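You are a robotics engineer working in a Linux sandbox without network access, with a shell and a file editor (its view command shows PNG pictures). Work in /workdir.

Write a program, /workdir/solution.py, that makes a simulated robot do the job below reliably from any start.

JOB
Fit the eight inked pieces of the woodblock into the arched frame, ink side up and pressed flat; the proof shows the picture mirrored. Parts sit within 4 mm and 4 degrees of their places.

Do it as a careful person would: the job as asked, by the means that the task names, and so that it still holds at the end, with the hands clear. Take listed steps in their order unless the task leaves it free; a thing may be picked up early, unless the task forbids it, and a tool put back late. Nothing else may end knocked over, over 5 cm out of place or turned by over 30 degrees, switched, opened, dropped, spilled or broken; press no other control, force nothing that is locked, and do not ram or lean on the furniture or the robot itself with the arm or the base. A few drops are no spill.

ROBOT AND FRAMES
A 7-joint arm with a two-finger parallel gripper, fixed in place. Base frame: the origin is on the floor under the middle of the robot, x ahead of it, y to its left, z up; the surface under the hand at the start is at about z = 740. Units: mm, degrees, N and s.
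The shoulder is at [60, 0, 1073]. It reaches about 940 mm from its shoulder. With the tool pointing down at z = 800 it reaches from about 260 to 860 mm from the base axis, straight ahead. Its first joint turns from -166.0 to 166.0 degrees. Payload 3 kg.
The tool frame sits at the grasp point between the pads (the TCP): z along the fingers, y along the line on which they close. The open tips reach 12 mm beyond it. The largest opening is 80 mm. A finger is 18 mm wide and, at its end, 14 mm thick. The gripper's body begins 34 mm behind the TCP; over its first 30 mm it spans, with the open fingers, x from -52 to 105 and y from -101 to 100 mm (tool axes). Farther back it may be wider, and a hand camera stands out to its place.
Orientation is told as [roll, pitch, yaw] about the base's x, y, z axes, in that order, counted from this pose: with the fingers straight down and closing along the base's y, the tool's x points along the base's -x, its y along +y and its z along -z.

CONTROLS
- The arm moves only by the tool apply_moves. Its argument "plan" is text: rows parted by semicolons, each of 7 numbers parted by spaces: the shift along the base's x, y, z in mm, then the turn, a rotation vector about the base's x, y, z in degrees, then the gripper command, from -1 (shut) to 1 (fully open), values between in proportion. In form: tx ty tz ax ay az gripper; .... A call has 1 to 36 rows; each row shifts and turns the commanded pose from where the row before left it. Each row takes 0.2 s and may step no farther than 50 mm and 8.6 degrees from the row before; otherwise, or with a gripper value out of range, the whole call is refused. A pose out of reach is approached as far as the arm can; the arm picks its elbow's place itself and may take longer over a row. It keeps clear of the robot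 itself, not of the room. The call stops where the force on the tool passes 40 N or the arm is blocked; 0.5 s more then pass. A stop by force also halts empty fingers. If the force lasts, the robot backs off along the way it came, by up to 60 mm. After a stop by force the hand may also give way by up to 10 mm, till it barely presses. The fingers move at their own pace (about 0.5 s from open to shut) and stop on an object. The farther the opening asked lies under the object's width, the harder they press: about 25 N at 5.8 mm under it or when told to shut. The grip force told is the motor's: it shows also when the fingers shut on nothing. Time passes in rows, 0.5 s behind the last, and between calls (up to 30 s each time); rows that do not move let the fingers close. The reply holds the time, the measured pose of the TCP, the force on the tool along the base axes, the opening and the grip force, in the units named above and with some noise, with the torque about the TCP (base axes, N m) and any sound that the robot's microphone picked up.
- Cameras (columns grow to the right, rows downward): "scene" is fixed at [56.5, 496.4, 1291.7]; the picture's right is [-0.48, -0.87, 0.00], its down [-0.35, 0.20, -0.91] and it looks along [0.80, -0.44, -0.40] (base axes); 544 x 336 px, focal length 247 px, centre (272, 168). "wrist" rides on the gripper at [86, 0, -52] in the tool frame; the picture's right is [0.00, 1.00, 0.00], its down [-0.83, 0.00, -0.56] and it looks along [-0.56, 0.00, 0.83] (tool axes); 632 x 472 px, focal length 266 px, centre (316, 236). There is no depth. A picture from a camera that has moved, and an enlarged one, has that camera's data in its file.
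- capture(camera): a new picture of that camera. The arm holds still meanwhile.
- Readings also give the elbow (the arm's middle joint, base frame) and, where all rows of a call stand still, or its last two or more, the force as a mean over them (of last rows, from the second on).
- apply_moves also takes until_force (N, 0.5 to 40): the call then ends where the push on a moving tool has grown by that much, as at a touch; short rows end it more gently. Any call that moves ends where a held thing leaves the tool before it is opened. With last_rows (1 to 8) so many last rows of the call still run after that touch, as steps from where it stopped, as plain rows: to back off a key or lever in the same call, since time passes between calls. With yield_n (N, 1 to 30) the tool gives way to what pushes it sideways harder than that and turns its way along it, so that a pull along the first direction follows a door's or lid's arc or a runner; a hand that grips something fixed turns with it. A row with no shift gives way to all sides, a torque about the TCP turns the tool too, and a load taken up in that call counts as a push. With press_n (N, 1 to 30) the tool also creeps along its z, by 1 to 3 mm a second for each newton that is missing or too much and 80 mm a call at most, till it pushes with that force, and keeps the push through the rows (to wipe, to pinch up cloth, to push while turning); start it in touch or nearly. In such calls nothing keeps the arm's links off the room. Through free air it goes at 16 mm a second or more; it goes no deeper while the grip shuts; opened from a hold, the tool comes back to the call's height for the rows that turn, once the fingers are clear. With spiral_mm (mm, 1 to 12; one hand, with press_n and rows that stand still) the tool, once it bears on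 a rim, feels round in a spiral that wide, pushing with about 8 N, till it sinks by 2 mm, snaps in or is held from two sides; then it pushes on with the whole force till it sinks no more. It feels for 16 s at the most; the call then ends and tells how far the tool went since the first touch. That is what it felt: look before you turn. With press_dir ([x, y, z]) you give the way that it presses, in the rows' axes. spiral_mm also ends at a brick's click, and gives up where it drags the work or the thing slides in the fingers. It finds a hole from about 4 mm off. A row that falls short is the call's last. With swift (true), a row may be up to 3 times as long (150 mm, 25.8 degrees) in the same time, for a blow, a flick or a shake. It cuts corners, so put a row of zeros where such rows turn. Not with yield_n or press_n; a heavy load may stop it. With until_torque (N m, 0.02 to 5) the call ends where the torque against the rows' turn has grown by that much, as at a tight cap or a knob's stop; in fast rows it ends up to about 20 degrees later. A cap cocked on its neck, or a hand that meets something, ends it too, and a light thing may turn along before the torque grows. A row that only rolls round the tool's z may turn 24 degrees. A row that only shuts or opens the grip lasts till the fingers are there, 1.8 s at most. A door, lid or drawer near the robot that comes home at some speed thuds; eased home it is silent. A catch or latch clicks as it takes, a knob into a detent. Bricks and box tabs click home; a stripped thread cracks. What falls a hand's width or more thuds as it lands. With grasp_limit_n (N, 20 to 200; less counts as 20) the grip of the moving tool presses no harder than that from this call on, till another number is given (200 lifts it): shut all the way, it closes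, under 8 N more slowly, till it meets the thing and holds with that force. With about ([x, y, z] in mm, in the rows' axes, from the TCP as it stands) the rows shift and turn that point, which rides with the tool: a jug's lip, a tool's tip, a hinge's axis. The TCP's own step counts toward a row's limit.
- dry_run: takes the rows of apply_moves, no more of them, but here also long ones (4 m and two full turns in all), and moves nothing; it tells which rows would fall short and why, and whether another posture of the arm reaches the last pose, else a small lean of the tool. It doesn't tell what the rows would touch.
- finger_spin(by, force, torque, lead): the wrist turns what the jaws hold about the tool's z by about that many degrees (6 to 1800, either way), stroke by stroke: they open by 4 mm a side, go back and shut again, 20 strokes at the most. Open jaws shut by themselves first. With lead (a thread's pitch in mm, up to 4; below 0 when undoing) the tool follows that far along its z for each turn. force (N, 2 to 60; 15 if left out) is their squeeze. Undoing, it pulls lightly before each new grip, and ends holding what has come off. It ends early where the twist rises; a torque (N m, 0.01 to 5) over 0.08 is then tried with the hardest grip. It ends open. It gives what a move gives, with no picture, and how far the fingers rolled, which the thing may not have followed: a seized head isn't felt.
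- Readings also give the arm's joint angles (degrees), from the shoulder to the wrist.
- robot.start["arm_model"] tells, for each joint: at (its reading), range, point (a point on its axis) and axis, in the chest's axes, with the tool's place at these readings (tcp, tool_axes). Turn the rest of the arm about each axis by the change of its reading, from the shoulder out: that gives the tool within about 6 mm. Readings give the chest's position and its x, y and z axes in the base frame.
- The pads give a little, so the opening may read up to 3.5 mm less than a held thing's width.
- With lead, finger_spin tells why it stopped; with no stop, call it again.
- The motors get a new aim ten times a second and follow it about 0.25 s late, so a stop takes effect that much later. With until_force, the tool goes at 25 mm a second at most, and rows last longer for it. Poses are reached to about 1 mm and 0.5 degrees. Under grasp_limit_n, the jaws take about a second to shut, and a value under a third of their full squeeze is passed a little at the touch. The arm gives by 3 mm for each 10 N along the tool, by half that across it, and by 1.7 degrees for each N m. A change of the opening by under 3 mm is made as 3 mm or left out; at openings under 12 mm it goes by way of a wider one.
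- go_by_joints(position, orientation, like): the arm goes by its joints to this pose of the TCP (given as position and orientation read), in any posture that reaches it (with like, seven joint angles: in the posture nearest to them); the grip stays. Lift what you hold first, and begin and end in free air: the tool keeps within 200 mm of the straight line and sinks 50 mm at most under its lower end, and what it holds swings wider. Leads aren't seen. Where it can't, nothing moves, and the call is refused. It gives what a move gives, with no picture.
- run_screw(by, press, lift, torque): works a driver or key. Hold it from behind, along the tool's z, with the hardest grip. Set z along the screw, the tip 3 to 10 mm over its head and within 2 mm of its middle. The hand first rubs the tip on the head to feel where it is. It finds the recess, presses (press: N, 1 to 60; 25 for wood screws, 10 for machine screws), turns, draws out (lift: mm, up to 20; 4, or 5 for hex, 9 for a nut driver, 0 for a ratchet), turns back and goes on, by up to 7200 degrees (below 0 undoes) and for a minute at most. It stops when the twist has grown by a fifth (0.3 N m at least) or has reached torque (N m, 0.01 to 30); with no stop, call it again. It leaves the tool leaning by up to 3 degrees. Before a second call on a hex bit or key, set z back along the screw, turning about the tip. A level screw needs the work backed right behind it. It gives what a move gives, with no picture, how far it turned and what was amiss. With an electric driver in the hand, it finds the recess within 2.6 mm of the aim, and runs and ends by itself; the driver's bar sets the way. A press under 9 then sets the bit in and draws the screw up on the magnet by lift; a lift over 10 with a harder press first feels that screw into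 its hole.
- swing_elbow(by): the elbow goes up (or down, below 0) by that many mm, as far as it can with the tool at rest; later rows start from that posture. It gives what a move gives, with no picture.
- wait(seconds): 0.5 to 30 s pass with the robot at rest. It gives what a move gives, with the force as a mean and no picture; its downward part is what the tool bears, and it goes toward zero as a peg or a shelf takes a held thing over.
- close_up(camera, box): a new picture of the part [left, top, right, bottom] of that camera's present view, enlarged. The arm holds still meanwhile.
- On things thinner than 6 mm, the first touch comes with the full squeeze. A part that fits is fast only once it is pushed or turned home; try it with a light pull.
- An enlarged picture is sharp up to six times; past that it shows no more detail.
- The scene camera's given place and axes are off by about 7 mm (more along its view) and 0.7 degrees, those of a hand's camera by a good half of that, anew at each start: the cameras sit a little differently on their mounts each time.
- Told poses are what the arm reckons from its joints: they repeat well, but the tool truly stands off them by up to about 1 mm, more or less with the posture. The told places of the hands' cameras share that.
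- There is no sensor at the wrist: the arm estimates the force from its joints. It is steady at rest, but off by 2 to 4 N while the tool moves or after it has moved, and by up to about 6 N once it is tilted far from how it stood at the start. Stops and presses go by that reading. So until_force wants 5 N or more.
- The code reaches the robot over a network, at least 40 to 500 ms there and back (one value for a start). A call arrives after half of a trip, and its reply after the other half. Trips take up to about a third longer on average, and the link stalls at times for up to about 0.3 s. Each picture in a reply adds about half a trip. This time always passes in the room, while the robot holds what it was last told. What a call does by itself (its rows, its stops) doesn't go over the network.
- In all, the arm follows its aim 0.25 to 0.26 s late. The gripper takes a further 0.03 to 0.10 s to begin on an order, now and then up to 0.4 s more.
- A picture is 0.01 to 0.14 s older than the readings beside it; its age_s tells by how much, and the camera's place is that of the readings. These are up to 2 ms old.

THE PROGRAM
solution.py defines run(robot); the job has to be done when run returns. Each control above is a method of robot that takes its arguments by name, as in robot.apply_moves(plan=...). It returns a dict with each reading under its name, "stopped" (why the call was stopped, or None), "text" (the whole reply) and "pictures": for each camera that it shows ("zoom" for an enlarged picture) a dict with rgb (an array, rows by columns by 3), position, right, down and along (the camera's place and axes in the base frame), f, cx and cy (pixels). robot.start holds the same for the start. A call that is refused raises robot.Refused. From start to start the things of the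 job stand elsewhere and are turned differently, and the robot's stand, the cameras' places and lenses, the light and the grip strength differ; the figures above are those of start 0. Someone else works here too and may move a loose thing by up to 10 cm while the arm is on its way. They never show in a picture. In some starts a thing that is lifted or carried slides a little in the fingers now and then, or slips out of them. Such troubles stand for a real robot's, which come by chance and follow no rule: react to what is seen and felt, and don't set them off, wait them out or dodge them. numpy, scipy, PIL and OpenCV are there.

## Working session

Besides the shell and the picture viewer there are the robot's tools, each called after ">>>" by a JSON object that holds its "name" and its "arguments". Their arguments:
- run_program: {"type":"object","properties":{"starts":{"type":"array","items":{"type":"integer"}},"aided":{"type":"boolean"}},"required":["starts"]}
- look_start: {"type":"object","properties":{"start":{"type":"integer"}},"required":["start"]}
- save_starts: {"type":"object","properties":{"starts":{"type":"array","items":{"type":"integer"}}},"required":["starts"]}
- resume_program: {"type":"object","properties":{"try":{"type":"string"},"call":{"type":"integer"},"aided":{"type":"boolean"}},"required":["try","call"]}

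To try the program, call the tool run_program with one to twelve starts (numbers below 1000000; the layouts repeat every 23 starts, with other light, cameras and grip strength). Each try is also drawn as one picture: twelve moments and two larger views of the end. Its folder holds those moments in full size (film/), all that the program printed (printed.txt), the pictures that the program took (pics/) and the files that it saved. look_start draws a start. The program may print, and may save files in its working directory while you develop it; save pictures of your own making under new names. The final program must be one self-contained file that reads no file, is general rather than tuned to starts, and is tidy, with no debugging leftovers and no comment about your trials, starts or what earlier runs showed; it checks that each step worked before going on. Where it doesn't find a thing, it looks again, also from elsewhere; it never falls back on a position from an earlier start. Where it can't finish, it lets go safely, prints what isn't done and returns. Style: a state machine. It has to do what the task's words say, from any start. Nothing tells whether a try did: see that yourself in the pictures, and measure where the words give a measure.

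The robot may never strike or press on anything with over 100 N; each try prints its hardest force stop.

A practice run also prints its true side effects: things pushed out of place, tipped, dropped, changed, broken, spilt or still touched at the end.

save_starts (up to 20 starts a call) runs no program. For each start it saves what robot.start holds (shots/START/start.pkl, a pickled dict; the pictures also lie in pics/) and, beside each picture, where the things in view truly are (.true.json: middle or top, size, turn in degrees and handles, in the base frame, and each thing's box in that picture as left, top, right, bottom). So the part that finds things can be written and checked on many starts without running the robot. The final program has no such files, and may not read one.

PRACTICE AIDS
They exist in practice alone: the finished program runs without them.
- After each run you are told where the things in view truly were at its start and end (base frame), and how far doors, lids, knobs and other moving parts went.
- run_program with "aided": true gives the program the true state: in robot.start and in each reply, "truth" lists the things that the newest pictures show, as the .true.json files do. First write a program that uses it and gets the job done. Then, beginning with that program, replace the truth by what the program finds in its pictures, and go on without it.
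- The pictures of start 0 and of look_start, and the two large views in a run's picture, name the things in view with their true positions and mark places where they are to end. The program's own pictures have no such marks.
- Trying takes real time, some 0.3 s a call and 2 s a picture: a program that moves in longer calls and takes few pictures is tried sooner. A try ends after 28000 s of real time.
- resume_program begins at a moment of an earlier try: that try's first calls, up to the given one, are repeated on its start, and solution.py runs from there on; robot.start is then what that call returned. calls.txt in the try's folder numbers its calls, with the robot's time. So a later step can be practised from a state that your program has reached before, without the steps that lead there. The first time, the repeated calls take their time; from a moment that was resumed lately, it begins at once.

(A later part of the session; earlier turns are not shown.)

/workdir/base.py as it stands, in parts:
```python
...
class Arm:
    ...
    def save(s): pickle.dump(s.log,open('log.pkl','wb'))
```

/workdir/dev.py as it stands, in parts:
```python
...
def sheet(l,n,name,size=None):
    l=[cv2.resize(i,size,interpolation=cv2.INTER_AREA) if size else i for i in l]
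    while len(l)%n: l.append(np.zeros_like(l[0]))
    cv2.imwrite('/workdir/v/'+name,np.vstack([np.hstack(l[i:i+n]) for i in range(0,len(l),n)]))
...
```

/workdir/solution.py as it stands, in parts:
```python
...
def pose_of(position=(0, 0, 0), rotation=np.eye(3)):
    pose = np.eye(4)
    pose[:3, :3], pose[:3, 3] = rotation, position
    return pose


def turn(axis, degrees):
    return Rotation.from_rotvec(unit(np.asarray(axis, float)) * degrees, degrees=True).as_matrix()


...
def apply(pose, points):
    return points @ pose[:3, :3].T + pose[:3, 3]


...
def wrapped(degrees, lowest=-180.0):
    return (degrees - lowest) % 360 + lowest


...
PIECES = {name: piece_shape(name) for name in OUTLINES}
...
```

View /workdir/runs/039_start1005/film.png

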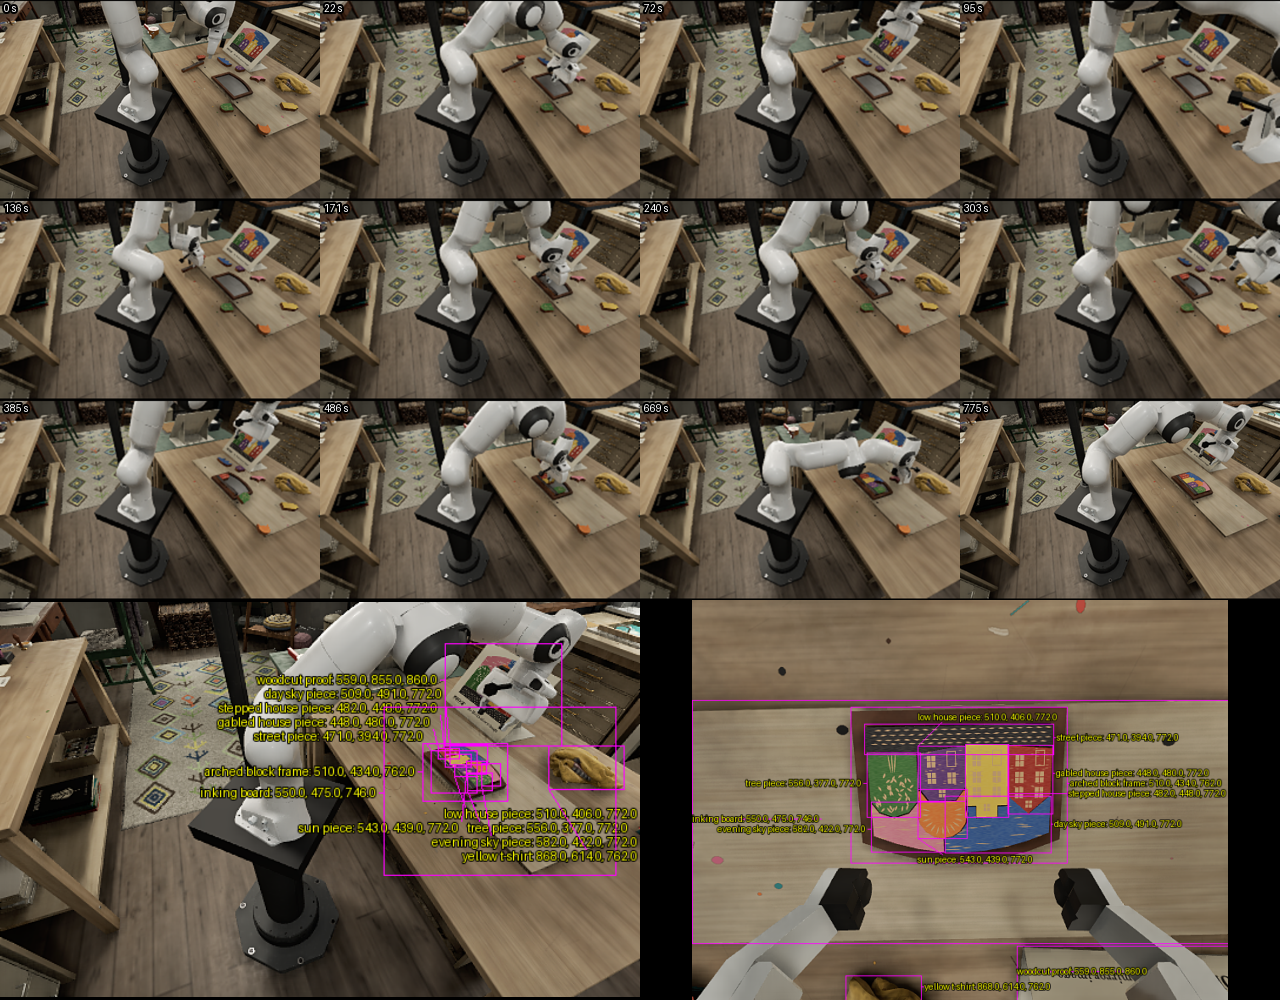

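>>> {"name": "run_program", "arguments": {"starts": [1012,1013,1014,1015,1016,1017,1018,1019,1020,1021,1022,54321], "aided": false}}

```text
start 1012: the program ran to its end; ended at 561 s after 256 calls; force stops 0; side effects: none; picture: runs/040_start1012/film.png
truly, at the start (base frame, mm): arched block frame middle [599.0, -46.0, 762.0], turned 8.0 degrees; street piece middle [541.0, 292.0, 763.0], turned -88.0 degrees; gabled house piece middle [619.0, 237.0, 763.0], turned -23.0 degrees; stepped house piece middle [629.0, -346.0, 763.0], turned 125.0 degrees; low house piece middle [649.0, 119.0, 763.0], turned 170.0 degrees; tree piece middle [509.0, -297.0, 760.0], turned 167.0 degrees; sun piece middle [787.0, -404.0, 763.0], turned -53.0 degrees; day sky piece middle [762.0, 205.0, 763.0], turned 118.0 degrees; evening sky piece middle [804.0, 25.0, 763.0], turned 55.0 degrees; inking board middle [675.0, -50.0, 746.0], turned -90.0 degrees
truly, at the end (base frame, mm): arched block frame middle [599.0, -46.0, 762.0], turned 8.0 degrees; street piece middle [607.0, -102.0, 772.0], turned 8.0 degrees; gabled house piece middle [526.0, -69.0, 772.0], turned 8.0 degrees; stepped house piece middle [572.0, -60.0, 772.0], turned 8.0 degrees; low house piece middle [622.0, -64.0, 772.0], turned 8.0 degrees; tree piece middle [673.0, -45.0, 772.0], turned 8.0 degrees; sun piece middle [617.0, -19.0, 772.0], turned 8.0 degrees; day sky piece middle [555.0, -13.0, 772.0], turned 7.0 degrees; evening sky piece middle [654.0, 2.0, 772.0], turned 7.0 degrees; inking board middle [675.0, -50.0, 746.0], turned -90.0 degrees; yellow t-shirt middle [998.0, -180.0, 762.0], its own corners (two of the hem, then the upper outer ends) [[1049.0,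 -157.0, 743.0], [994.0, -186.0, 742.0], [966.0, -118.0, 741.0], [1042.0, -295.0, 741.0]], the middle of its top edge [953.0, -215.0, 742.0], 22% lying open
All eight pieces are seated.

start 1013: the program ran to its end; ended at 514 s after 264 calls; force stops 0; side effects: none; picture: runs/040_start1013/film.png
truly, at the start (base frame, mm): arched block frame middle [618.0, -100.0, 762.0], turned -90.0 degrees; street piece middle [503.0, 149.0, 761.0], turned 39.0 degrees; gabled house piece middle [634.0, 291.0, 760.0], turned -53.0 degrees; stepped house piece middle [498.0, -416.0, 759.0], turned 68.0 degrees; low house piece middle [644.0, 76.0, 763.0], turned -40.0 degrees; tree piece middle [480.0, -294.0, 751.0], turned 172.0 degrees; sun piece middle [552.0, -500.0, 758.0], turned -5.0 degrees; day sky piece middle [788.0, 133.0, 763.0], turned 44.0 degrees; evening sky piece middle [686.0, -301.0, 763.0], turned 16.0 degrees
truly, at the end (base frame, mm): arched block frame middle [618.0, -100.0, 762.0], turned -90.0 degrees; street piece middle [561.0, -100.0, 772.0], turned -90.0 degrees; gabled house piece middle [606.0, -24.0, 772.0], turned -90.0 degrees; stepped house piece middle [609.0, -71.0, 772.0], turned -90.0 degrees; low house piece middle [598.0, -120.0, 772.0], turned -90.0 degrees; tree piece middle [609.0, -174.0, 772.0], turned -90.0 degrees; sun piece middle [645.0, -120.0, 772.0], turned -90.0 degrees; day sky piece middle [658.0, -60.0, 772.0], turned -90.0 degrees; evening sky piece middle [660.0, -160.0, 772.0], turned -90.0 degrees; inking board middle [675.0, -100.0, 746.0], turned -90.0 degrees; yellow t-shirt middle [998.0, -230.0, 762.0], its own corners (two of the hem, then the upper outer ends) [[1049.0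, -207.0, 743.0], [994.0, -236.0, 742.0], [966.0, -168.0, 741.0], [1042.0, -345.0, 741.0]], the middle of its top edge [953.0, -265.0, 742.0], 22% lying open; woodcut proof middle [982.0, 152.0, 860.0], turned -92.0 degrees
All eight pieces are seated.

start 1014: the program ran to its end; ended at 567 s after 293 calls; force stops 0; side effects: none; picture: runs/040_start1014/film.png
truly, at the start (base frame, mm): arched block frame middle [568.0, 50.0, 762.0], turned -90.0 degrees; street piece middle [452.0, 305.0, 761.0], turned 126.0 degrees; gabled house piece middle [553.0, 458.0, 757.0], turned -66.0 degrees; stepped house piece middle [726.0, -255.0, 763.0], turned -141.0 degrees; low house piece middle [730.0, 18.0, 763.0], turned -135.0 degrees; tree piece middle [425.0, 15.0, 751.0], turned -18.0 degrees; sun piece middle [459.0, -291.0, 760.0], turned -173.0 degrees; day sky piece middle [657.0, 276.0, 763.0], turned -53.0 degrees; evening sky piece middle [699.0, -75.0, 763.0], turned -91.0 degrees; inking board middle [625.0, 50.0, 746.0], turned -90.0 degrees
truly, at the end (base frame, mm): arched block frame middle [568.0, 50.0, 762.0], turned -90.0 degrees; street piece middle [511.0, 50.0, 772.0], turned -90.0 degrees; gabled house piece middle [556.0, 126.0, 772.0], turned -90.0 degrees; stepped house piece middle [557.0, 79.0, 772.0], turned -89.0 degrees; low house piece middle [548.0, 30.0, 772.0], turned -90.0 degrees; tree piece middle [560.0, -23.0, 772.0], turned -90.0 degrees; sun piece middle [594.0, 30.0, 772.0], turned -91.0 degrees; day sky piece middle [607.0, 90.0, 772.0], turned -90.0 degrees; evening sky piece middle [609.0, -10.0, 772.0], turned -90.0 degrees; inking board middle [625.0, 50.0, 746.0], turned -90.0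 degrees; yellow t-shirt middle [948.0, -80.0, 762.0], its own corners (two of the hem, then the upper outer ends) [[999.0, -57.0, 743.0], [944.0, -86.0, 742.0], [916.0, -18.0, 741.0], [992.0, -195.0, 741.0]], the middle of its top edge [903.0, -115.0, 742.0], 22% lying open; woodcut proof middle [959.0, 250.0, 860.0], turned -93.0 degrees
A move ended early: stopped in row 4: the held thing left the tool; the commanded pose is now the measured one
A move ended early: stopped in row 4: the held thing left the tool; the commanded pose is now the measured one
All eight pieces are seated.

start 1015: the program ran to its end; ended at 605 s after 283 calls; force stops 0; side effects: none; picture: runs/040_start1015/film.png
truly, at the start (base frame, mm): arched block frame middle [621.0, 55.0, 762.0], turned -90.0 degrees; street piece middle [497.0, 347.0, 760.0], turned 43.0 degrees; gabled house piece middle [644.0, 391.0, 763.0], turned -172.0 degrees; stepped house piece middle [754.0, -252.0, 763.0], turned 171.0 degrees; low house piece middle [781.0, 153.0, 763.0], turned -21.0 degrees; tree piece middle [491.0, -186.0, 758.0], turned -71.0 degrees; sun piece middle [740.0, -354.0, 751.0], turned -59.0 degrees; day sky piece middle [774.0, 303.0, 763.0], turned 149.0 degrees; evening sky piece middle [827.0, -55.0, 763.0], turned -140.0 degrees
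truly, at the end (base frame, mm): arched block frame middle [621.0, 55.0, 762.0], turned -90.0 degrees; street piece middle [564.0, 55.0, 772.0], turned -90.0 degrees; gabled house piece middle [609.0, 132.0, 772.0], turned -90.0 degrees; stepped house piece middle [611.0, 84.0, 772.0], turned -90.0 degrees; low house piece middle [601.0, 36.0, 772.0], turned -91.0 degrees; tree piece middle [613.0, -18.0, 772.0], turned -90.0 degrees; sun piece middle [647.0, 36.0, 772.0], turned -90.0 degrees; day sky piece middle [660.0, 96.0, 772.0], turned -90.0 degrees; evening sky piece middle [662.0, -5.0, 772.0], turned -90.0 degrees; inking board middle [678.0, 55.0, 746.0], turned -90.0 degrees; yellow t-shirt middle [998.0, -80.0, 762.0], its own corners (two of the hem, then the upper outer ends) [[1049.0, -57.0, 743.0], [994.0, -86.0, 742.0], [966.0, -18.0, 741.0], [1042.0, -195.0, 741.0]], the middle of its top edge [953.0, -115.0, 742.0], 22% lying open; woodcut proof middle [1035.0, 223.0, 860.0], turned -96.0 degrees
All eight pieces are seated.

start 1016: the program ran to its end; ended at 619 s after 294 calls; force stops 0; side effects: none; picture: runs/040_start1016/film.png
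truly, at the start (base frame, mm): arched block frame middle [587.0, -101.0, 762.0], turned 73.0 degrees; street piece middle [471.0, 179.0, 759.0], turned 174.0 degrees; gabled house piece middle [616.0, 204.0, 763.0], turned -5.0 degrees; stepped house piece middle [678.0, -509.0, 757.0], turned -101.0 degrees; low house piece middle [744.0, -156.0, 763.0], turned 0.0 degrees; tree piece middle [483.0, -349.0, 751.0], turned 167.0 degrees; sun piece middle [554.0, -487.0, 761.0], turned -97.0 degrees; day sky piece middle [741.0, 150.0, 763.0], turned 82.0 degrees; evening sky piece middle [668.0, -309.0, 763.0], turned 94.0 degrees; inking board middle [675.0, -100.0, 746.0], turned -90.0 degrees
truly, at the end (base frame, mm): arched block frame middle [587.0, -101.0, 762.0], turned 73.0 degrees; street piece middle [642.0, -117.0, 772.0], turned 73.0 degrees; gabled house piece middle [577.0, -178.0, 772.0], turned 73.0 degrees; stepped house piece middle [588.0, -131.0, 772.0], turned 73.0 degrees; low house piece middle [613.0, -87.0, 772.0], turned 73.0 degrees; tree piece middle [617.0, -33.0, 772.0], turned 73.0 degrees; sun piece middle [569.0, -73.0, 772.0], turned 73.0 degrees; day sky piece middle [539.0, -127.0, 772.0], turned 73.0 degrees; evening sky piece middle [566.0, -31.0, 772.0], turned 73.0 degrees; inking board middle [675.0, -100.0, 746.0], turned -90.0 degrees; woodcut proof middle [959.0, 134.0, 860.0], turned -84.0 degrees; yellow t-shirt middle [998.0, -230.0, 762.0], its own corners (two of the hem, then the upper outer ends) [[1049.0, -207.0, 743.0], [994.0, -236.0, 742.0], [966.0, -168.0, 741.0], [1042.0, -345.0, 741.0]], the middle of its top edge [953.0, -265.0, 742.0], 22% lying open
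A move ended early: stopped in row 11: the held thing left the tool; the commanded pose is now the measured one
All eight pieces are seated.

start 1017: the program ran to its end; ended at 1039 s after 472 calls; force stops 0; side effects: none; picture: runs/040_start1017/film.png
truly, at the start (base frame, mm): arched block frame middle [627.0, -48.0, 762.0], turned -90.0 degrees; street piece middle [498.0, 205.0, 753.0], turned 88.0 degrees; gabled house piece middle [663.0, 356.0, 758.0], turned 27.0 degrees; stepped house piece middle [784.0, -333.0, 763.0], turned 148.0 degrees; low house piece middle [800.0, 21.0, 763.0], turned -85.0 degrees; tree piece middle [464.0, -233.0, 751.0], turned -160.0 degrees; sun piece middle [584.0, -413.0, 763.0], turned 143.0 degrees; day sky piece middle [780.0, 188.0, 763.0], turned 180.0 degrees; evening sky piece middle [821.0, -119.0, 763.0], turned 140.0 degrees; inking board middle [684.0, -48.0, 746.0], turned -90.0 degrees
truly, at the end (base frame, mm): arched block frame middle [627.0, -48.0, 762.0], turned -90.0 degrees; street piece middle [570.0, -47.0, 772.0], turned -90.0 degrees; gabled house piece middle [615.0, 29.0, 772.0], turned -91.0 degrees; stepped house piece middle [618.0, -18.0, 772.0], turned -90.0 degrees; low house piece middle [607.0, -68.0, 772.0], turned -90.0 degrees; tree piece middle [619.0, -121.0, 772.0], turned -91.0 degrees; sun piece middle [652.0, -69.0, 772.0], turned -92.0 degrees; day sky piece middle [666.0, -7.0, 772.0], turned -90.0 degrees; evening sky piece middle [668.0, -109.0, 772.0], turned -91.0 degrees; inking board middle [684.0, -48.0, 746.0], turned -90.0 degrees; yellow t-shirt middle [998.0, -180.0, 762.0], its own corners (two of the hem, then the upper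 outer ends) [[1049.0, -157.0, 743.0], [994.0, -186.0, 742.0], [966.0, -118.0, 741.0], [1042.0, -295.0, 741.0]], the middle of its top edge [953.0, -215.0, 742.0], 22% lying open; woodcut proof middle [1005.0, 179.0, 860.0], turned -77.0 degrees
A move ended early: stopped in row 4: the held thing left the tool; the commanded pose is now the measured one
A move ended early: stopped in row 4: the held thing left the tool; the commanded pose is now the measured one
A move ended early: stopped in row 4: the held thing left the tool; the commanded pose is now the measured one
A move ended early: stopped in row 7: the held thing left the tool; the commanded pose is now the measured one
All eight pieces are seated.

start 1018: the program ran to its end; ended at 548 s after 280 calls; force stops 0; side effects: none; picture: runs/040_start1018/film.png
truly, at the start (base frame, mm): arched block frame middle [560.0, 105.0, 762.0], turned -91.0 degrees; street piece middle [493.0, 360.0, 763.0], turned 87.0 degrees; gabled house piece middle [612.0, 431.0, 763.0], turned 0.0 degrees; stepped house piece middle [619.0, -194.0, 763.0], turned -174.0 degrees; low house piece middle [713.0, 145.0, 763.0], turned 84.0 degrees; tree piece middle [449.0, -99.0, 760.0], turned -170.0 degrees; sun piece middle [545.0, -171.0, 763.0], turned 172.0 degrees; day sky piece middle [687.0, 353.0, 763.0], turned 81.0 degrees; evening sky piece middle [705.0, 16.0, 763.0], turned 81.0 degrees
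truly, at the end (base frame, mm): arched block frame middle [561.0, 105.0, 762.0], turned -91.0 degrees; street piece middle [504.0, 105.0, 772.0], turned -91.0 degrees; gabled house piece middle [549.0, 181.0, 772.0], turned -91.0 degrees; stepped house piece middle [552.0, 134.0, 772.0], turned -91.0 degrees; low house piece middle [541.0, 85.0, 772.0], turned -91.0 degrees; tree piece middle [550.0, 32.0, 772.0], turned -90.0 degrees; sun piece middle [586.0, 83.0, 772.0], turned -92.0 degrees; day sky piece middle [600.0, 144.0, 772.0], turned -91.0 degrees; evening sky piece middle [601.0, 43.0, 772.0], turned -91.0 degrees; inking board middle [618.0, 104.0, 746.0], turned -91.0 degrees; yellow t-shirt middle [948.0, -30.0, 762.0], its own corners (two of the hem, then the upper outer ends) [[999.0, -7.0, 743.0], [944.0, -36.0, 742.0], [916.0, 32.0, 741.0], [992.0, -145.0, 741.0]], the middle of its top edge [903.0, -65.0, 742.0], 22% lying open; woodcut proof middle [983.0, 277.0, 860.0], turned -87.0 degrees
A move ended early: stopped in row 4: the held thing left the tool; the commanded pose is now the measured one
All eight pieces are seated.

start 1019: the program ran to its end; ended at 569 s after 296 calls; force stops 0; side effects: none; picture: runs/040_start1019/film.png
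truly, at the start (base frame, mm): arched block frame middle [628.0, -175.0, 762.0], turned -90.0 degrees; street piece middle [501.0, 395.0, 751.0], turned -96.0 degrees; gabled house piece middle [629.0, 423.0, 763.0], turned 58.0 degrees; stepped house piece middle [810.0, -194.0, 763.0], turned -124.0 degrees; low house piece middle [791.0, 43.0, 763.0], turned 4.0 degrees; tree piece middle [460.0, -107.0, 751.0], turned 104.0 degrees; sun piece middle [796.0, -292.0, 763.0], turned 50.0 degrees; day sky piece middle [741.0, 300.0, 763.0], turned 82.0 degrees; evening sky piece middle [817.0, 132.0, 763.0], turned 9.0 degrees
truly, at the end (base frame, mm): arched block frame middle [628.0, -175.0, 762.0], turned -90.0 degrees; street piece middle [571.0, -175.0, 772.0], turned -90.0 degrees; gabled house piece middle [615.0, -98.0, 772.0], turned -90.0 degrees; stepped house piece middle [618.0, -146.0, 772.0], turned -91.0 degrees; low house piece middle [607.0, -195.0, 772.0], turned -90.0 degrees; tree piece middle [620.0, -249.0, 772.0], turned -91.0 degrees; sun piece middle [654.0, -196.0, 772.0], turned -90.0 degrees; day sky piece middle [667.0, -135.0, 772.0], turned -90.0 degrees; evening sky piece middle [669.0, -236.0, 772.0], turned -90.0 degrees; inking board middle [675.0, 50.0, 746.0], turned -90.0 degrees; yellow t-shirt middle [998.0, -80.0, 762.0], its own corners (two of the hem, then the upper outer ends) [[1049.0, -57.0, 743.0], [994.0, -86.0, 742.0], [966.0, -18.0, 741.0], [1042.0, -195.0, 741.0]], the middle of its top edge [953.0, -115.0, 742.0], 22% lying open
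A move ended early: stopped in row 5: the held thing left the tool; the commanded pose is now the measured one
All eight pieces are seated.

start 1020: the program ran to its end; ended at 586 s after 319 calls; force stops 0; side effects: none; picture: runs/040_start1020/film.png
truly, at the start (base frame, mm): arched block frame middle [568.0, 100.0, 762.0], turned -90.0 degrees; street piece middle [443.0, 350.0, 758.0], turned 76.0 degrees; gabled house piece middle [568.0, 466.0, 763.0], turned -49.0 degrees; stepped house piece middle [622.0, -217.0, 763.0], turned -43.0 degrees; low house piece middle [588.0, 274.0, 763.0], turned -112.0 degrees; tree piece middle [492.0, -78.0, 763.0], turned -87.0 degrees; sun piece middle [721.0, -162.0, 763.0], turned -40.0 degrees; day sky piece middle [691.0, 350.0, 763.0], turned 82.0 degrees; evening sky piece middle [766.0, 158.0, 763.0], turned -165.0 degrees
truly, at the end (base frame, mm): arched block frame middle [568.0, 100.0, 762.0], turned -90.0 degrees; street piece middle [511.0, 99.0, 772.0], turned -90.0 degrees; gabled house piece middle [557.0, 176.0, 772.0], turned -90.0 degrees; stepped house piece middle [558.0, 129.0, 772.0], turned -90.0 degrees; low house piece middle [549.0, 80.0, 772.0], turned -90.0 degrees; tree piece middle [561.0, 26.0, 772.0], turned -90.0 degrees; sun piece middle [594.0, 80.0, 772.0], turned -90.0 degrees; day sky piece middle [608.0, 140.0, 772.0], turned -90.0 degrees; evening sky piece middle [609.0, 39.0, 772.0], turned -90.0 degrees; inking board middle [625.0, 100.0, 746.0], turned -90.0 degrees; woodcut proof middle [962.0, 274.0, 860.0], turned -87.0 degrees; yellow t-shirt middle [948.0, -30.0, 762.0], its own corners (two of the hem, then the upper outer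 ends) [[999.0, -7.0, 743.0], [944.0, -36.0, 742.0], [916.0, 32.0, 741.0], [992.0, -145.0, 741.0]], the middle of its top edge [903.0, -65.0, 742.0], 22% lying open
A move ended early: stopped in row 4: the held thing left the tool; the commanded pose is now the measured one
A move ended early: stopped in row 4: the held thing left the tool; the commanded pose is now the measured one
All eight pieces are seated.

start 1021: the program ran to its end; ended at 545 s after 268 calls; force stops 0; side effects: none; picture: runs/040_start1021/film.png
truly, at the start (base frame, mm): arched block frame middle [562.0, -28.0, 762.0], turned -91.0 degrees; street piece middle [450.0, 246.0, 751.0], turned -90.0 degrees; gabled house piece middle [683.0, 334.0, 763.0], turned -96.0 degrees; stepped house piece middle [744.0, -321.0, 763.0], turned -162.0 degrees; low house piece middle [757.0, 25.0, 763.0], turned -140.0 degrees; tree piece middle [503.0, -246.0, 763.0], turned -138.0 degrees; sun piece middle [416.0, -349.0, 751.0], turned 153.0 degrees; day sky piece middle [694.0, 198.0, 763.0], turned 57.0 degrees; evening sky piece middle [711.0, -155.0, 763.0], turned 118.0 degrees; inking board middle [619.0, -29.0, 746.0], turned -91.0 degrees
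truly, at the end (base frame, mm): arched block frame middle [562.0, -28.0, 762.0], turned -91.0 degrees; street piece middle [505.0, -27.0, 772.0], turned -91.0 degrees; gabled house piece middle [551.0, 48.0, 772.0], turned -91.0 degrees; stepped house piece middle [553.0, 2.0, 772.0], turned -91.0 degrees; low house piece middle [542.0, -47.0, 772.0], turned -91.0 degrees; tree piece middle [552.0, -101.0, 772.0], turned -91.0 degrees; sun piece middle [588.0, -48.0, 772.0], turned -92.0 degrees; day sky piece middle [602.0, 12.0, 772.0], turned -91.0 degrees; evening sky piece middle [602.0, -89.0, 772.0], turned -92.0 degrees; inking board middle [619.0, -29.0, 746.0], turned -91.0 degrees; woodcut proof middle [951.0, 150.0, 860.0], turned -91.0 degrees; yellow t-shirt middle [948.0, -180.0, 762.0], its own corners (two of the hem, then the upper outer ends) [[999.0, -157.0, 743.0], [944.0, -186.0, 742.0], [916.0, -118.0, 741.0], [992.0, -295.0, 741.0]], the middle of its top edge [903.0, -215.0, 742.0], 22% lying open
A move ended early: stopped in row 7: the held thing left the tool; the commanded pose is now the measured one
All eight pieces are seated.

start 1022: the program ran to its end; ended at 570 s after 271 calls; force stops 0; side effects: none; picture: runs/040_start1022/film.png
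truly, at the start (base frame, mm): arched block frame middle [619.0, 36.0, 762.0], turned -90.0 degrees; street piece middle [526.0, 334.0, 763.0], turned 8.0 degrees; gabled house piece middle [652.0, 431.0, 759.0], turned -80.0 degrees; stepped house piece middle [699.0, -321.0, 763.0], turned 74.0 degrees; low house piece middle [792.0, 167.0, 763.0], turned 91.0 degrees; tree piece middle [460.0, -88.0, 751.0], turned 73.0 degrees; sun piece middle [471.0, -237.0, 751.0], turned 128.0 degrees; day sky piece middle [743.0, 286.0, 763.0], turned 82.0 degrees; evening sky piece middle [798.0, 76.0, 763.0], turned -180.0 degrees
truly, at the end (base frame, mm): arched block frame middle [620.0, 36.0, 762.0], turned -90.0 degrees; street piece middle [563.0, 37.0, 772.0], turned -90.0 degrees; gabled house piece middle [608.0, 113.0, 772.0], turned -90.0 degrees; stepped house piece middle [610.0, 65.0, 772.0], turned -90.0 degrees; low house piece middle [600.0, 16.0, 772.0], turned -90.0 degrees; tree piece middle [612.0, -37.0, 772.0], turned -90.0 degrees; sun piece middle [644.0, 15.0, 772.0], turned -90.0 degrees; day sky piece middle [659.0, 76.0, 772.0], turned -90.0 degrees; evening sky piece middle [661.0, -25.0, 772.0], turned -90.0 degrees; inking board middle [677.0, 36.0, 746.0], turned -90.0 degrees; yellow t-shirt middle [998.0, -80.0, 762.0], its own corners (two of the hem, then the upper outer ends) [[1049.0, -57.0, 743.0], [994.0, -86.0, 742.0], [966.0, -18.0, 741.0], [1042.0, -195.0, 741.0]], the middle of its top edge [953.0, -115.0, 742.0], 22% lying open; woodcut proof middle [975.0, 318.0, 860.0], turned -88.0 degrees
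A move ended early: stopped in row 4: the held thing left the tool; the commanded pose is now the measured one
All eight pieces are seated.

start 54321: the program ran to its end; ended at 664 s after 304 calls; force stops 0; side effects: none; picture: runs/040_start54321/film.png
truly, at the start (base frame, mm): arched block frame middle [618.0, -100.0, 762.0], turned -90.0 degrees; street piece middle [547.0, 155.0, 763.0], turned 88.0 degrees; gabled house piece middle [471.0, 197.0, 751.0], turned -40.0 degrees; stepped house piece middle [791.0, -462.0, 763.0], turned 15.0 degrees; low house piece middle [660.0, 90.0, 763.0], turned -107.0 degrees; tree piece middle [479.0, -335.0, 751.0], turned 9.0 degrees; sun piece middle [698.0, -429.0, 763.0], turned 83.0 degrees; day sky piece middle [782.0, 131.0, 763.0], turned -10.0 degrees; evening sky piece middle [775.0, -19.0, 763.0], turned 48.0 degrees; inking board middle [675.0, -100.0, 746.0], turned -90.0 degrees
truly, at the end (base frame, mm): arched block frame middle [618.0, -100.0, 762.0], turned -90.0 degrees; street piece middle [562.0, -100.0, 772.0], turned -90.0 degrees; gabled house piece middle [606.0, -24.0, 772.0], turned -90.0 degrees; stepped house piece middle [609.0, -71.0, 772.0], turned -90.0 degrees; low house piece middle [598.0, -120.0, 772.0], turned -90.0 degrees; tree piece middle [610.0, -173.0, 772.0], turned -90.0 degrees; sun piece middle [643.0, -121.0, 772.0], turned -90.0 degrees; day sky piece middle [657.0, -60.0, 772.0], turned -89.0 degrees; evening sky piece middle [659.0, -161.0, 772.0], turned -91.0 degrees; inking board middle [675.0, -100.0, 746.0], turned -90.0 degrees; woodcut proof middle [977.0, 65.0, 860.0], turned -88.0 degrees; yellow t-shirt middle [998.0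, -230.0, 762.0], its own corners (two of the hem, then the upper outer ends) [[1049.0, -207.0, 743.0], [994.0, -236.0, 742.0], [966.0, -168.0, 741.0], [1042.0, -345.0, 741.0]], the middle of its top edge [953.0, -265.0, 742.0], 22% lying open
A move ended early: stopped in row 7: the held thing left the tool; the commanded pose is now the measured one
A move ended early: stopped in row 4: the held thing left the tool; the commanded pose is now the measured one
All eight pieces are seated.
```

```bash
cd /workdir; for d in runs/039_start* runs/040_start*; do cmp -s solution.py $d/solution.py || echo "differs $d"; done; ls -d runs/039_start* runs/040_start* | wc -l
cat > t81.py <<'E'
import numpy as np, importlib.util, sys, glob
spec=importlib.util.spec_from_file_location('s','/workdir/solution.py'); s=importlib.util.module_from_spec(spec); sys.modules['s']=s; spec.loader.exec_module(s)
# true end poses as reported: frame, street, gabled, stepped, low, tree, sun, day, evening (x y yaw)
D='''1000 622 96 175 628 153 175 700 102 175 652 105 174 604 119 175 550 112 175 600 73 175 659 54 175 558 61 175
1001 568 50 -90 512 50 -90 556 126 -89 558 79 -89 548 30 -90 561 -24 -90 594 30 -88 607 91 -90 609 -10 -90
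1002 568 -100 -90 511 -101 -90 556 -25 -90 559 -71 -90 548 -120 -90 560 -173 -90 595 -120 -90 608 -60 -90 609 -161 -90
1003 618 0 -90 562 -1 -90 606 76 -90 608 30 -90 598 -19 -90 610 -73 -90 643 -20 -90 658 40 -90 659 -61 -90
1004 623 14 -90 566 13 -89 611 90 -90 612 43 -90 603 -6 -91 614 -59 -90 649 -6 -89 661 54 -90 664 -46 -89
1005 510 434 -45 471 394 -45 448 480 -45 482 448 -45 510 406 -45 556 377 -44 543 439 -45 509 491 -45 582 422 -44
1006 627 144 -89 571 143 -89 614 220 -89 617 173 -89 608 124 -89 620 71 -89 653 125 -89 666 185 -89 670 85 -89
1007 618 -100 -90 562 -100 -90 607 -24 -90 609 -71 -90 599 -121 -90 610 -174 -90 644 -121 -90 658 -60 -90 659 -161 -90
1008 622 -83 -5 617 -139 -5 546 -89 -4 593 -91 -5 641 -105 -5 695 -98 -5 645 -59 -5 586 -41 -5 686 -48 -5
1009 568 200 -90 511 201 -90 557 276 -90 558 230 -90 548 181 -90 559 128 -90 593 181 -90 607 241 -90 610 140 -90
1010 504 448 -46 463 409 -46 443 495 -46 476 462 -46 503 420 -46 548 389 -47 536 452 -46 504 504 -46 575 433 -46
1011 575 66 -89 518 65 -89 561 142 -89 564 95 -89 555 46 -89 568 -7 -89 601 48 -88 613 107 -89 618 7 -89
1012 599 -46 8 607 -102 8 526 -69 8 572 -60 8 622 -64 8 673 -45 8 617 -19 8 555 -13 7 654 2 7
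1013 618 -100 -90 561 -100 -90 606 -24 -90 609 -71 -90 598 -120 -90 609 -174 -90 645 -120 -90 658 -60 -90 660 -160 -90
1014 568 50 -90 511 50 -90 556 126 -90 557 79 -89 548 30 -90 560 -23 -90 594 30 -91 607 90 -90 609 -10 -90
1015 621 55 -90 564 55 -90 609 132 -90 611 84 -90 601 36 -91 613 -18 -90 647 36 -90 660 96 -90 662 -5 -90
1016 587 -101 73 642 -117 73 577 -178 73 588 -131 73 613 -87 73 617 -33 73 569 -73 73 539 -127 73 566 -31 73
1017 627 -48 -90 570 -47 -90 615 29 -91 618 -18 -90 607 -68 -90 619 -121 -91 652 -69 -92 666 -7 -90 668 -109 -91
1018 561 105 -91 504 105 -91 549 181 -91 552 134 -91 541 85 -91 550 32 -90 586 83 -92 600 144 -91 601 43 -91
1019 628 -175 -90 571 -175 -90 615 -98 -90 618 -146 -91 607 -195 -90 620 -249 -91 654 -196 -90 667 -135 -90 669 -236 -90
1020 568 100 -90 511 99 -90 557 176 -90 558 129 -90 549 80 -90 561 26 -90 594 80 -90 608 140 -90 609 39 -90
1021 562 -28 -91 505 -27 -91 551 48 -91 553 2 -91 542 -47 -91 552 -101 -91 588 -48 -92 602 12 -91 602 -89 -92
1022 620 36 -90 563 37 -90 608 113 -90 610 65 -90 600 16 -90 612 -37 -90 644 15 -90 659 76 -90 661 -25 -90
54321 618 -100 -90 562 -100 -90 606 -24 -90 609 -71 -90 598 -120 -90 610 -173 -90 643 -121 -90 657 -60 -89 659 -161 -91'''
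names=['street','gabled house','stepped house','low house','tree','sun','day sky','evening sky']
W=[]
for l in D.splitlines():
    v=np.array(l.split(),float); P=v[1:].reshape(9,3); F=s.pose_of([*P[0,:2],772],s.turn(s.UP,P[0,2]))
    e=[(np.linalg.norm(s.apply(F@s.PIECES[n].home,np.r_[(s.PIECES[n].outline.min(0)+s.PIECES[n].outline.max(0))/2,-11])[:2]-p[:2]),abs(s.wrapped(p[2]-P[0,2]))) for n,p in zip(names,P[1:])]
    W.append(np.max(e,0))
W=np.array(W); print('worst mm per try',W[:,0].round(1)); print('worst overall',W.max(0).round(1))
from PIL import Image
runs=sorted(glob.glob('runs/039_start*')+glob.glob('runs/040_start*')); sheet=Image.new('RGB',(6*260,4*200))
for i,r in enumerate(runs):
    f=sorted(glob.glob(r+'/pics/*wrist*.png')+glob.glob(r+'/pics/*wrist*.jpg'))[-1]
    sheet.paste(Image.open(f).convert('RGB').crop((146,105,486,367)).resize((260,200)),(i%6*260,i//6*200))
sheet.save('v/ends.png')
E
python t81.py; grep -c "left the tool" runs/039_start*/printed.txt runs/040_start*/printed.txt | awk -F: '{n+=$2; if($2>0)k++} END{print n" slips in "k" tries"}'; cat runs/039_start*/printed.txt runs/040_start*/printed.txt | sed 's/row [0-9]*/row N/' | sort | uniq -c
```

```text
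24
worst mm per try [1.6 1.8 1.7 1.1 1.1 1.8 1.2 1.4 1.  1.3 0.8 1.6 1.9 1.7 1.  1.2 1.5 1.4
 1.6 1.4 1.8 1.1 1.7 1.1]
worst overall [1.9 2. ]
21 slips in 12 tries
     21 A move ended early: stopped in row N: the held thing left the tool; the commanded pose is now the measured one
     24 All eight pieces are seated.
```

View /workdir/v/ends.png

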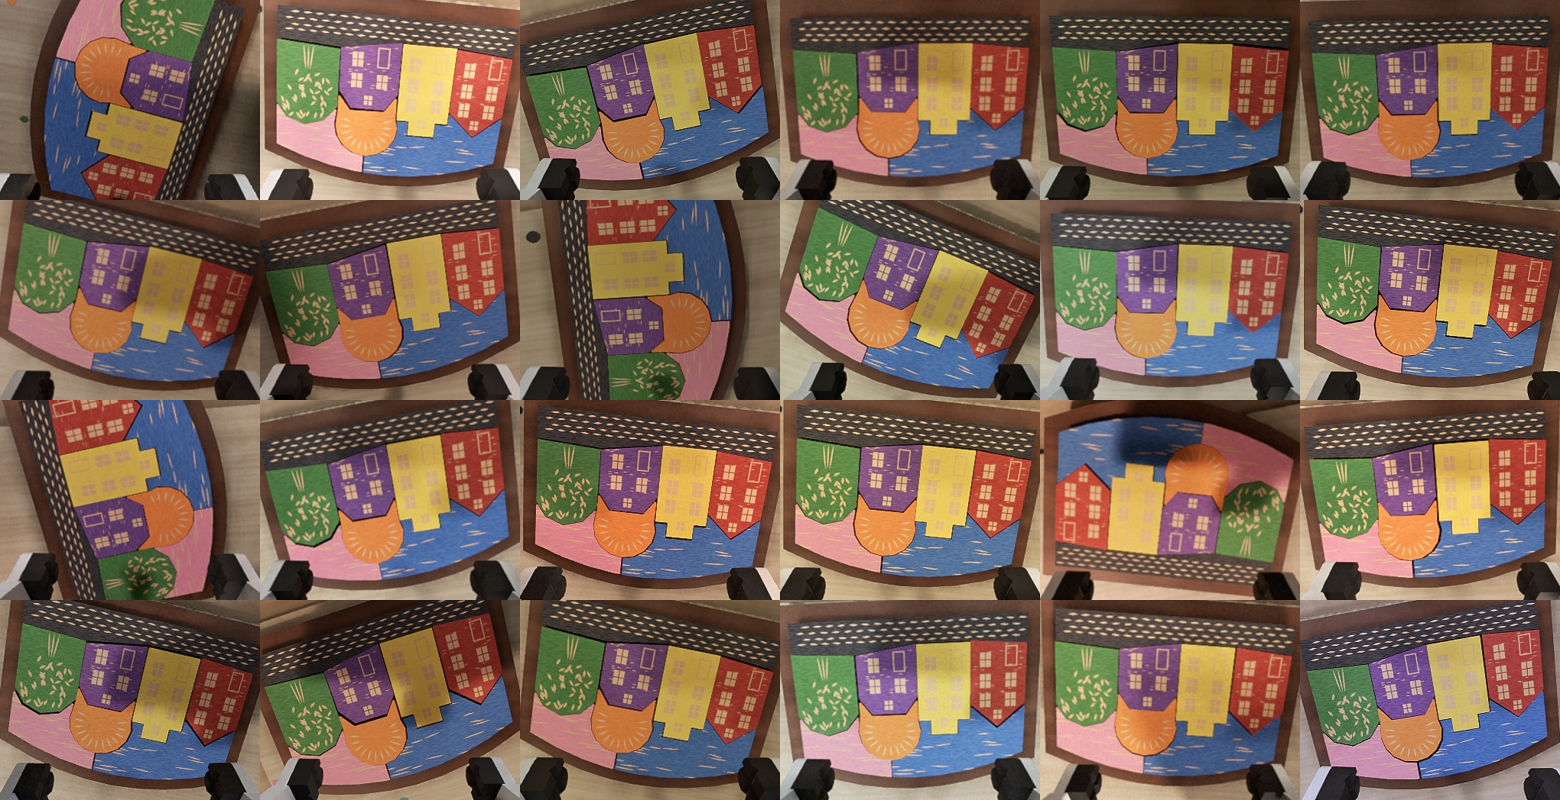

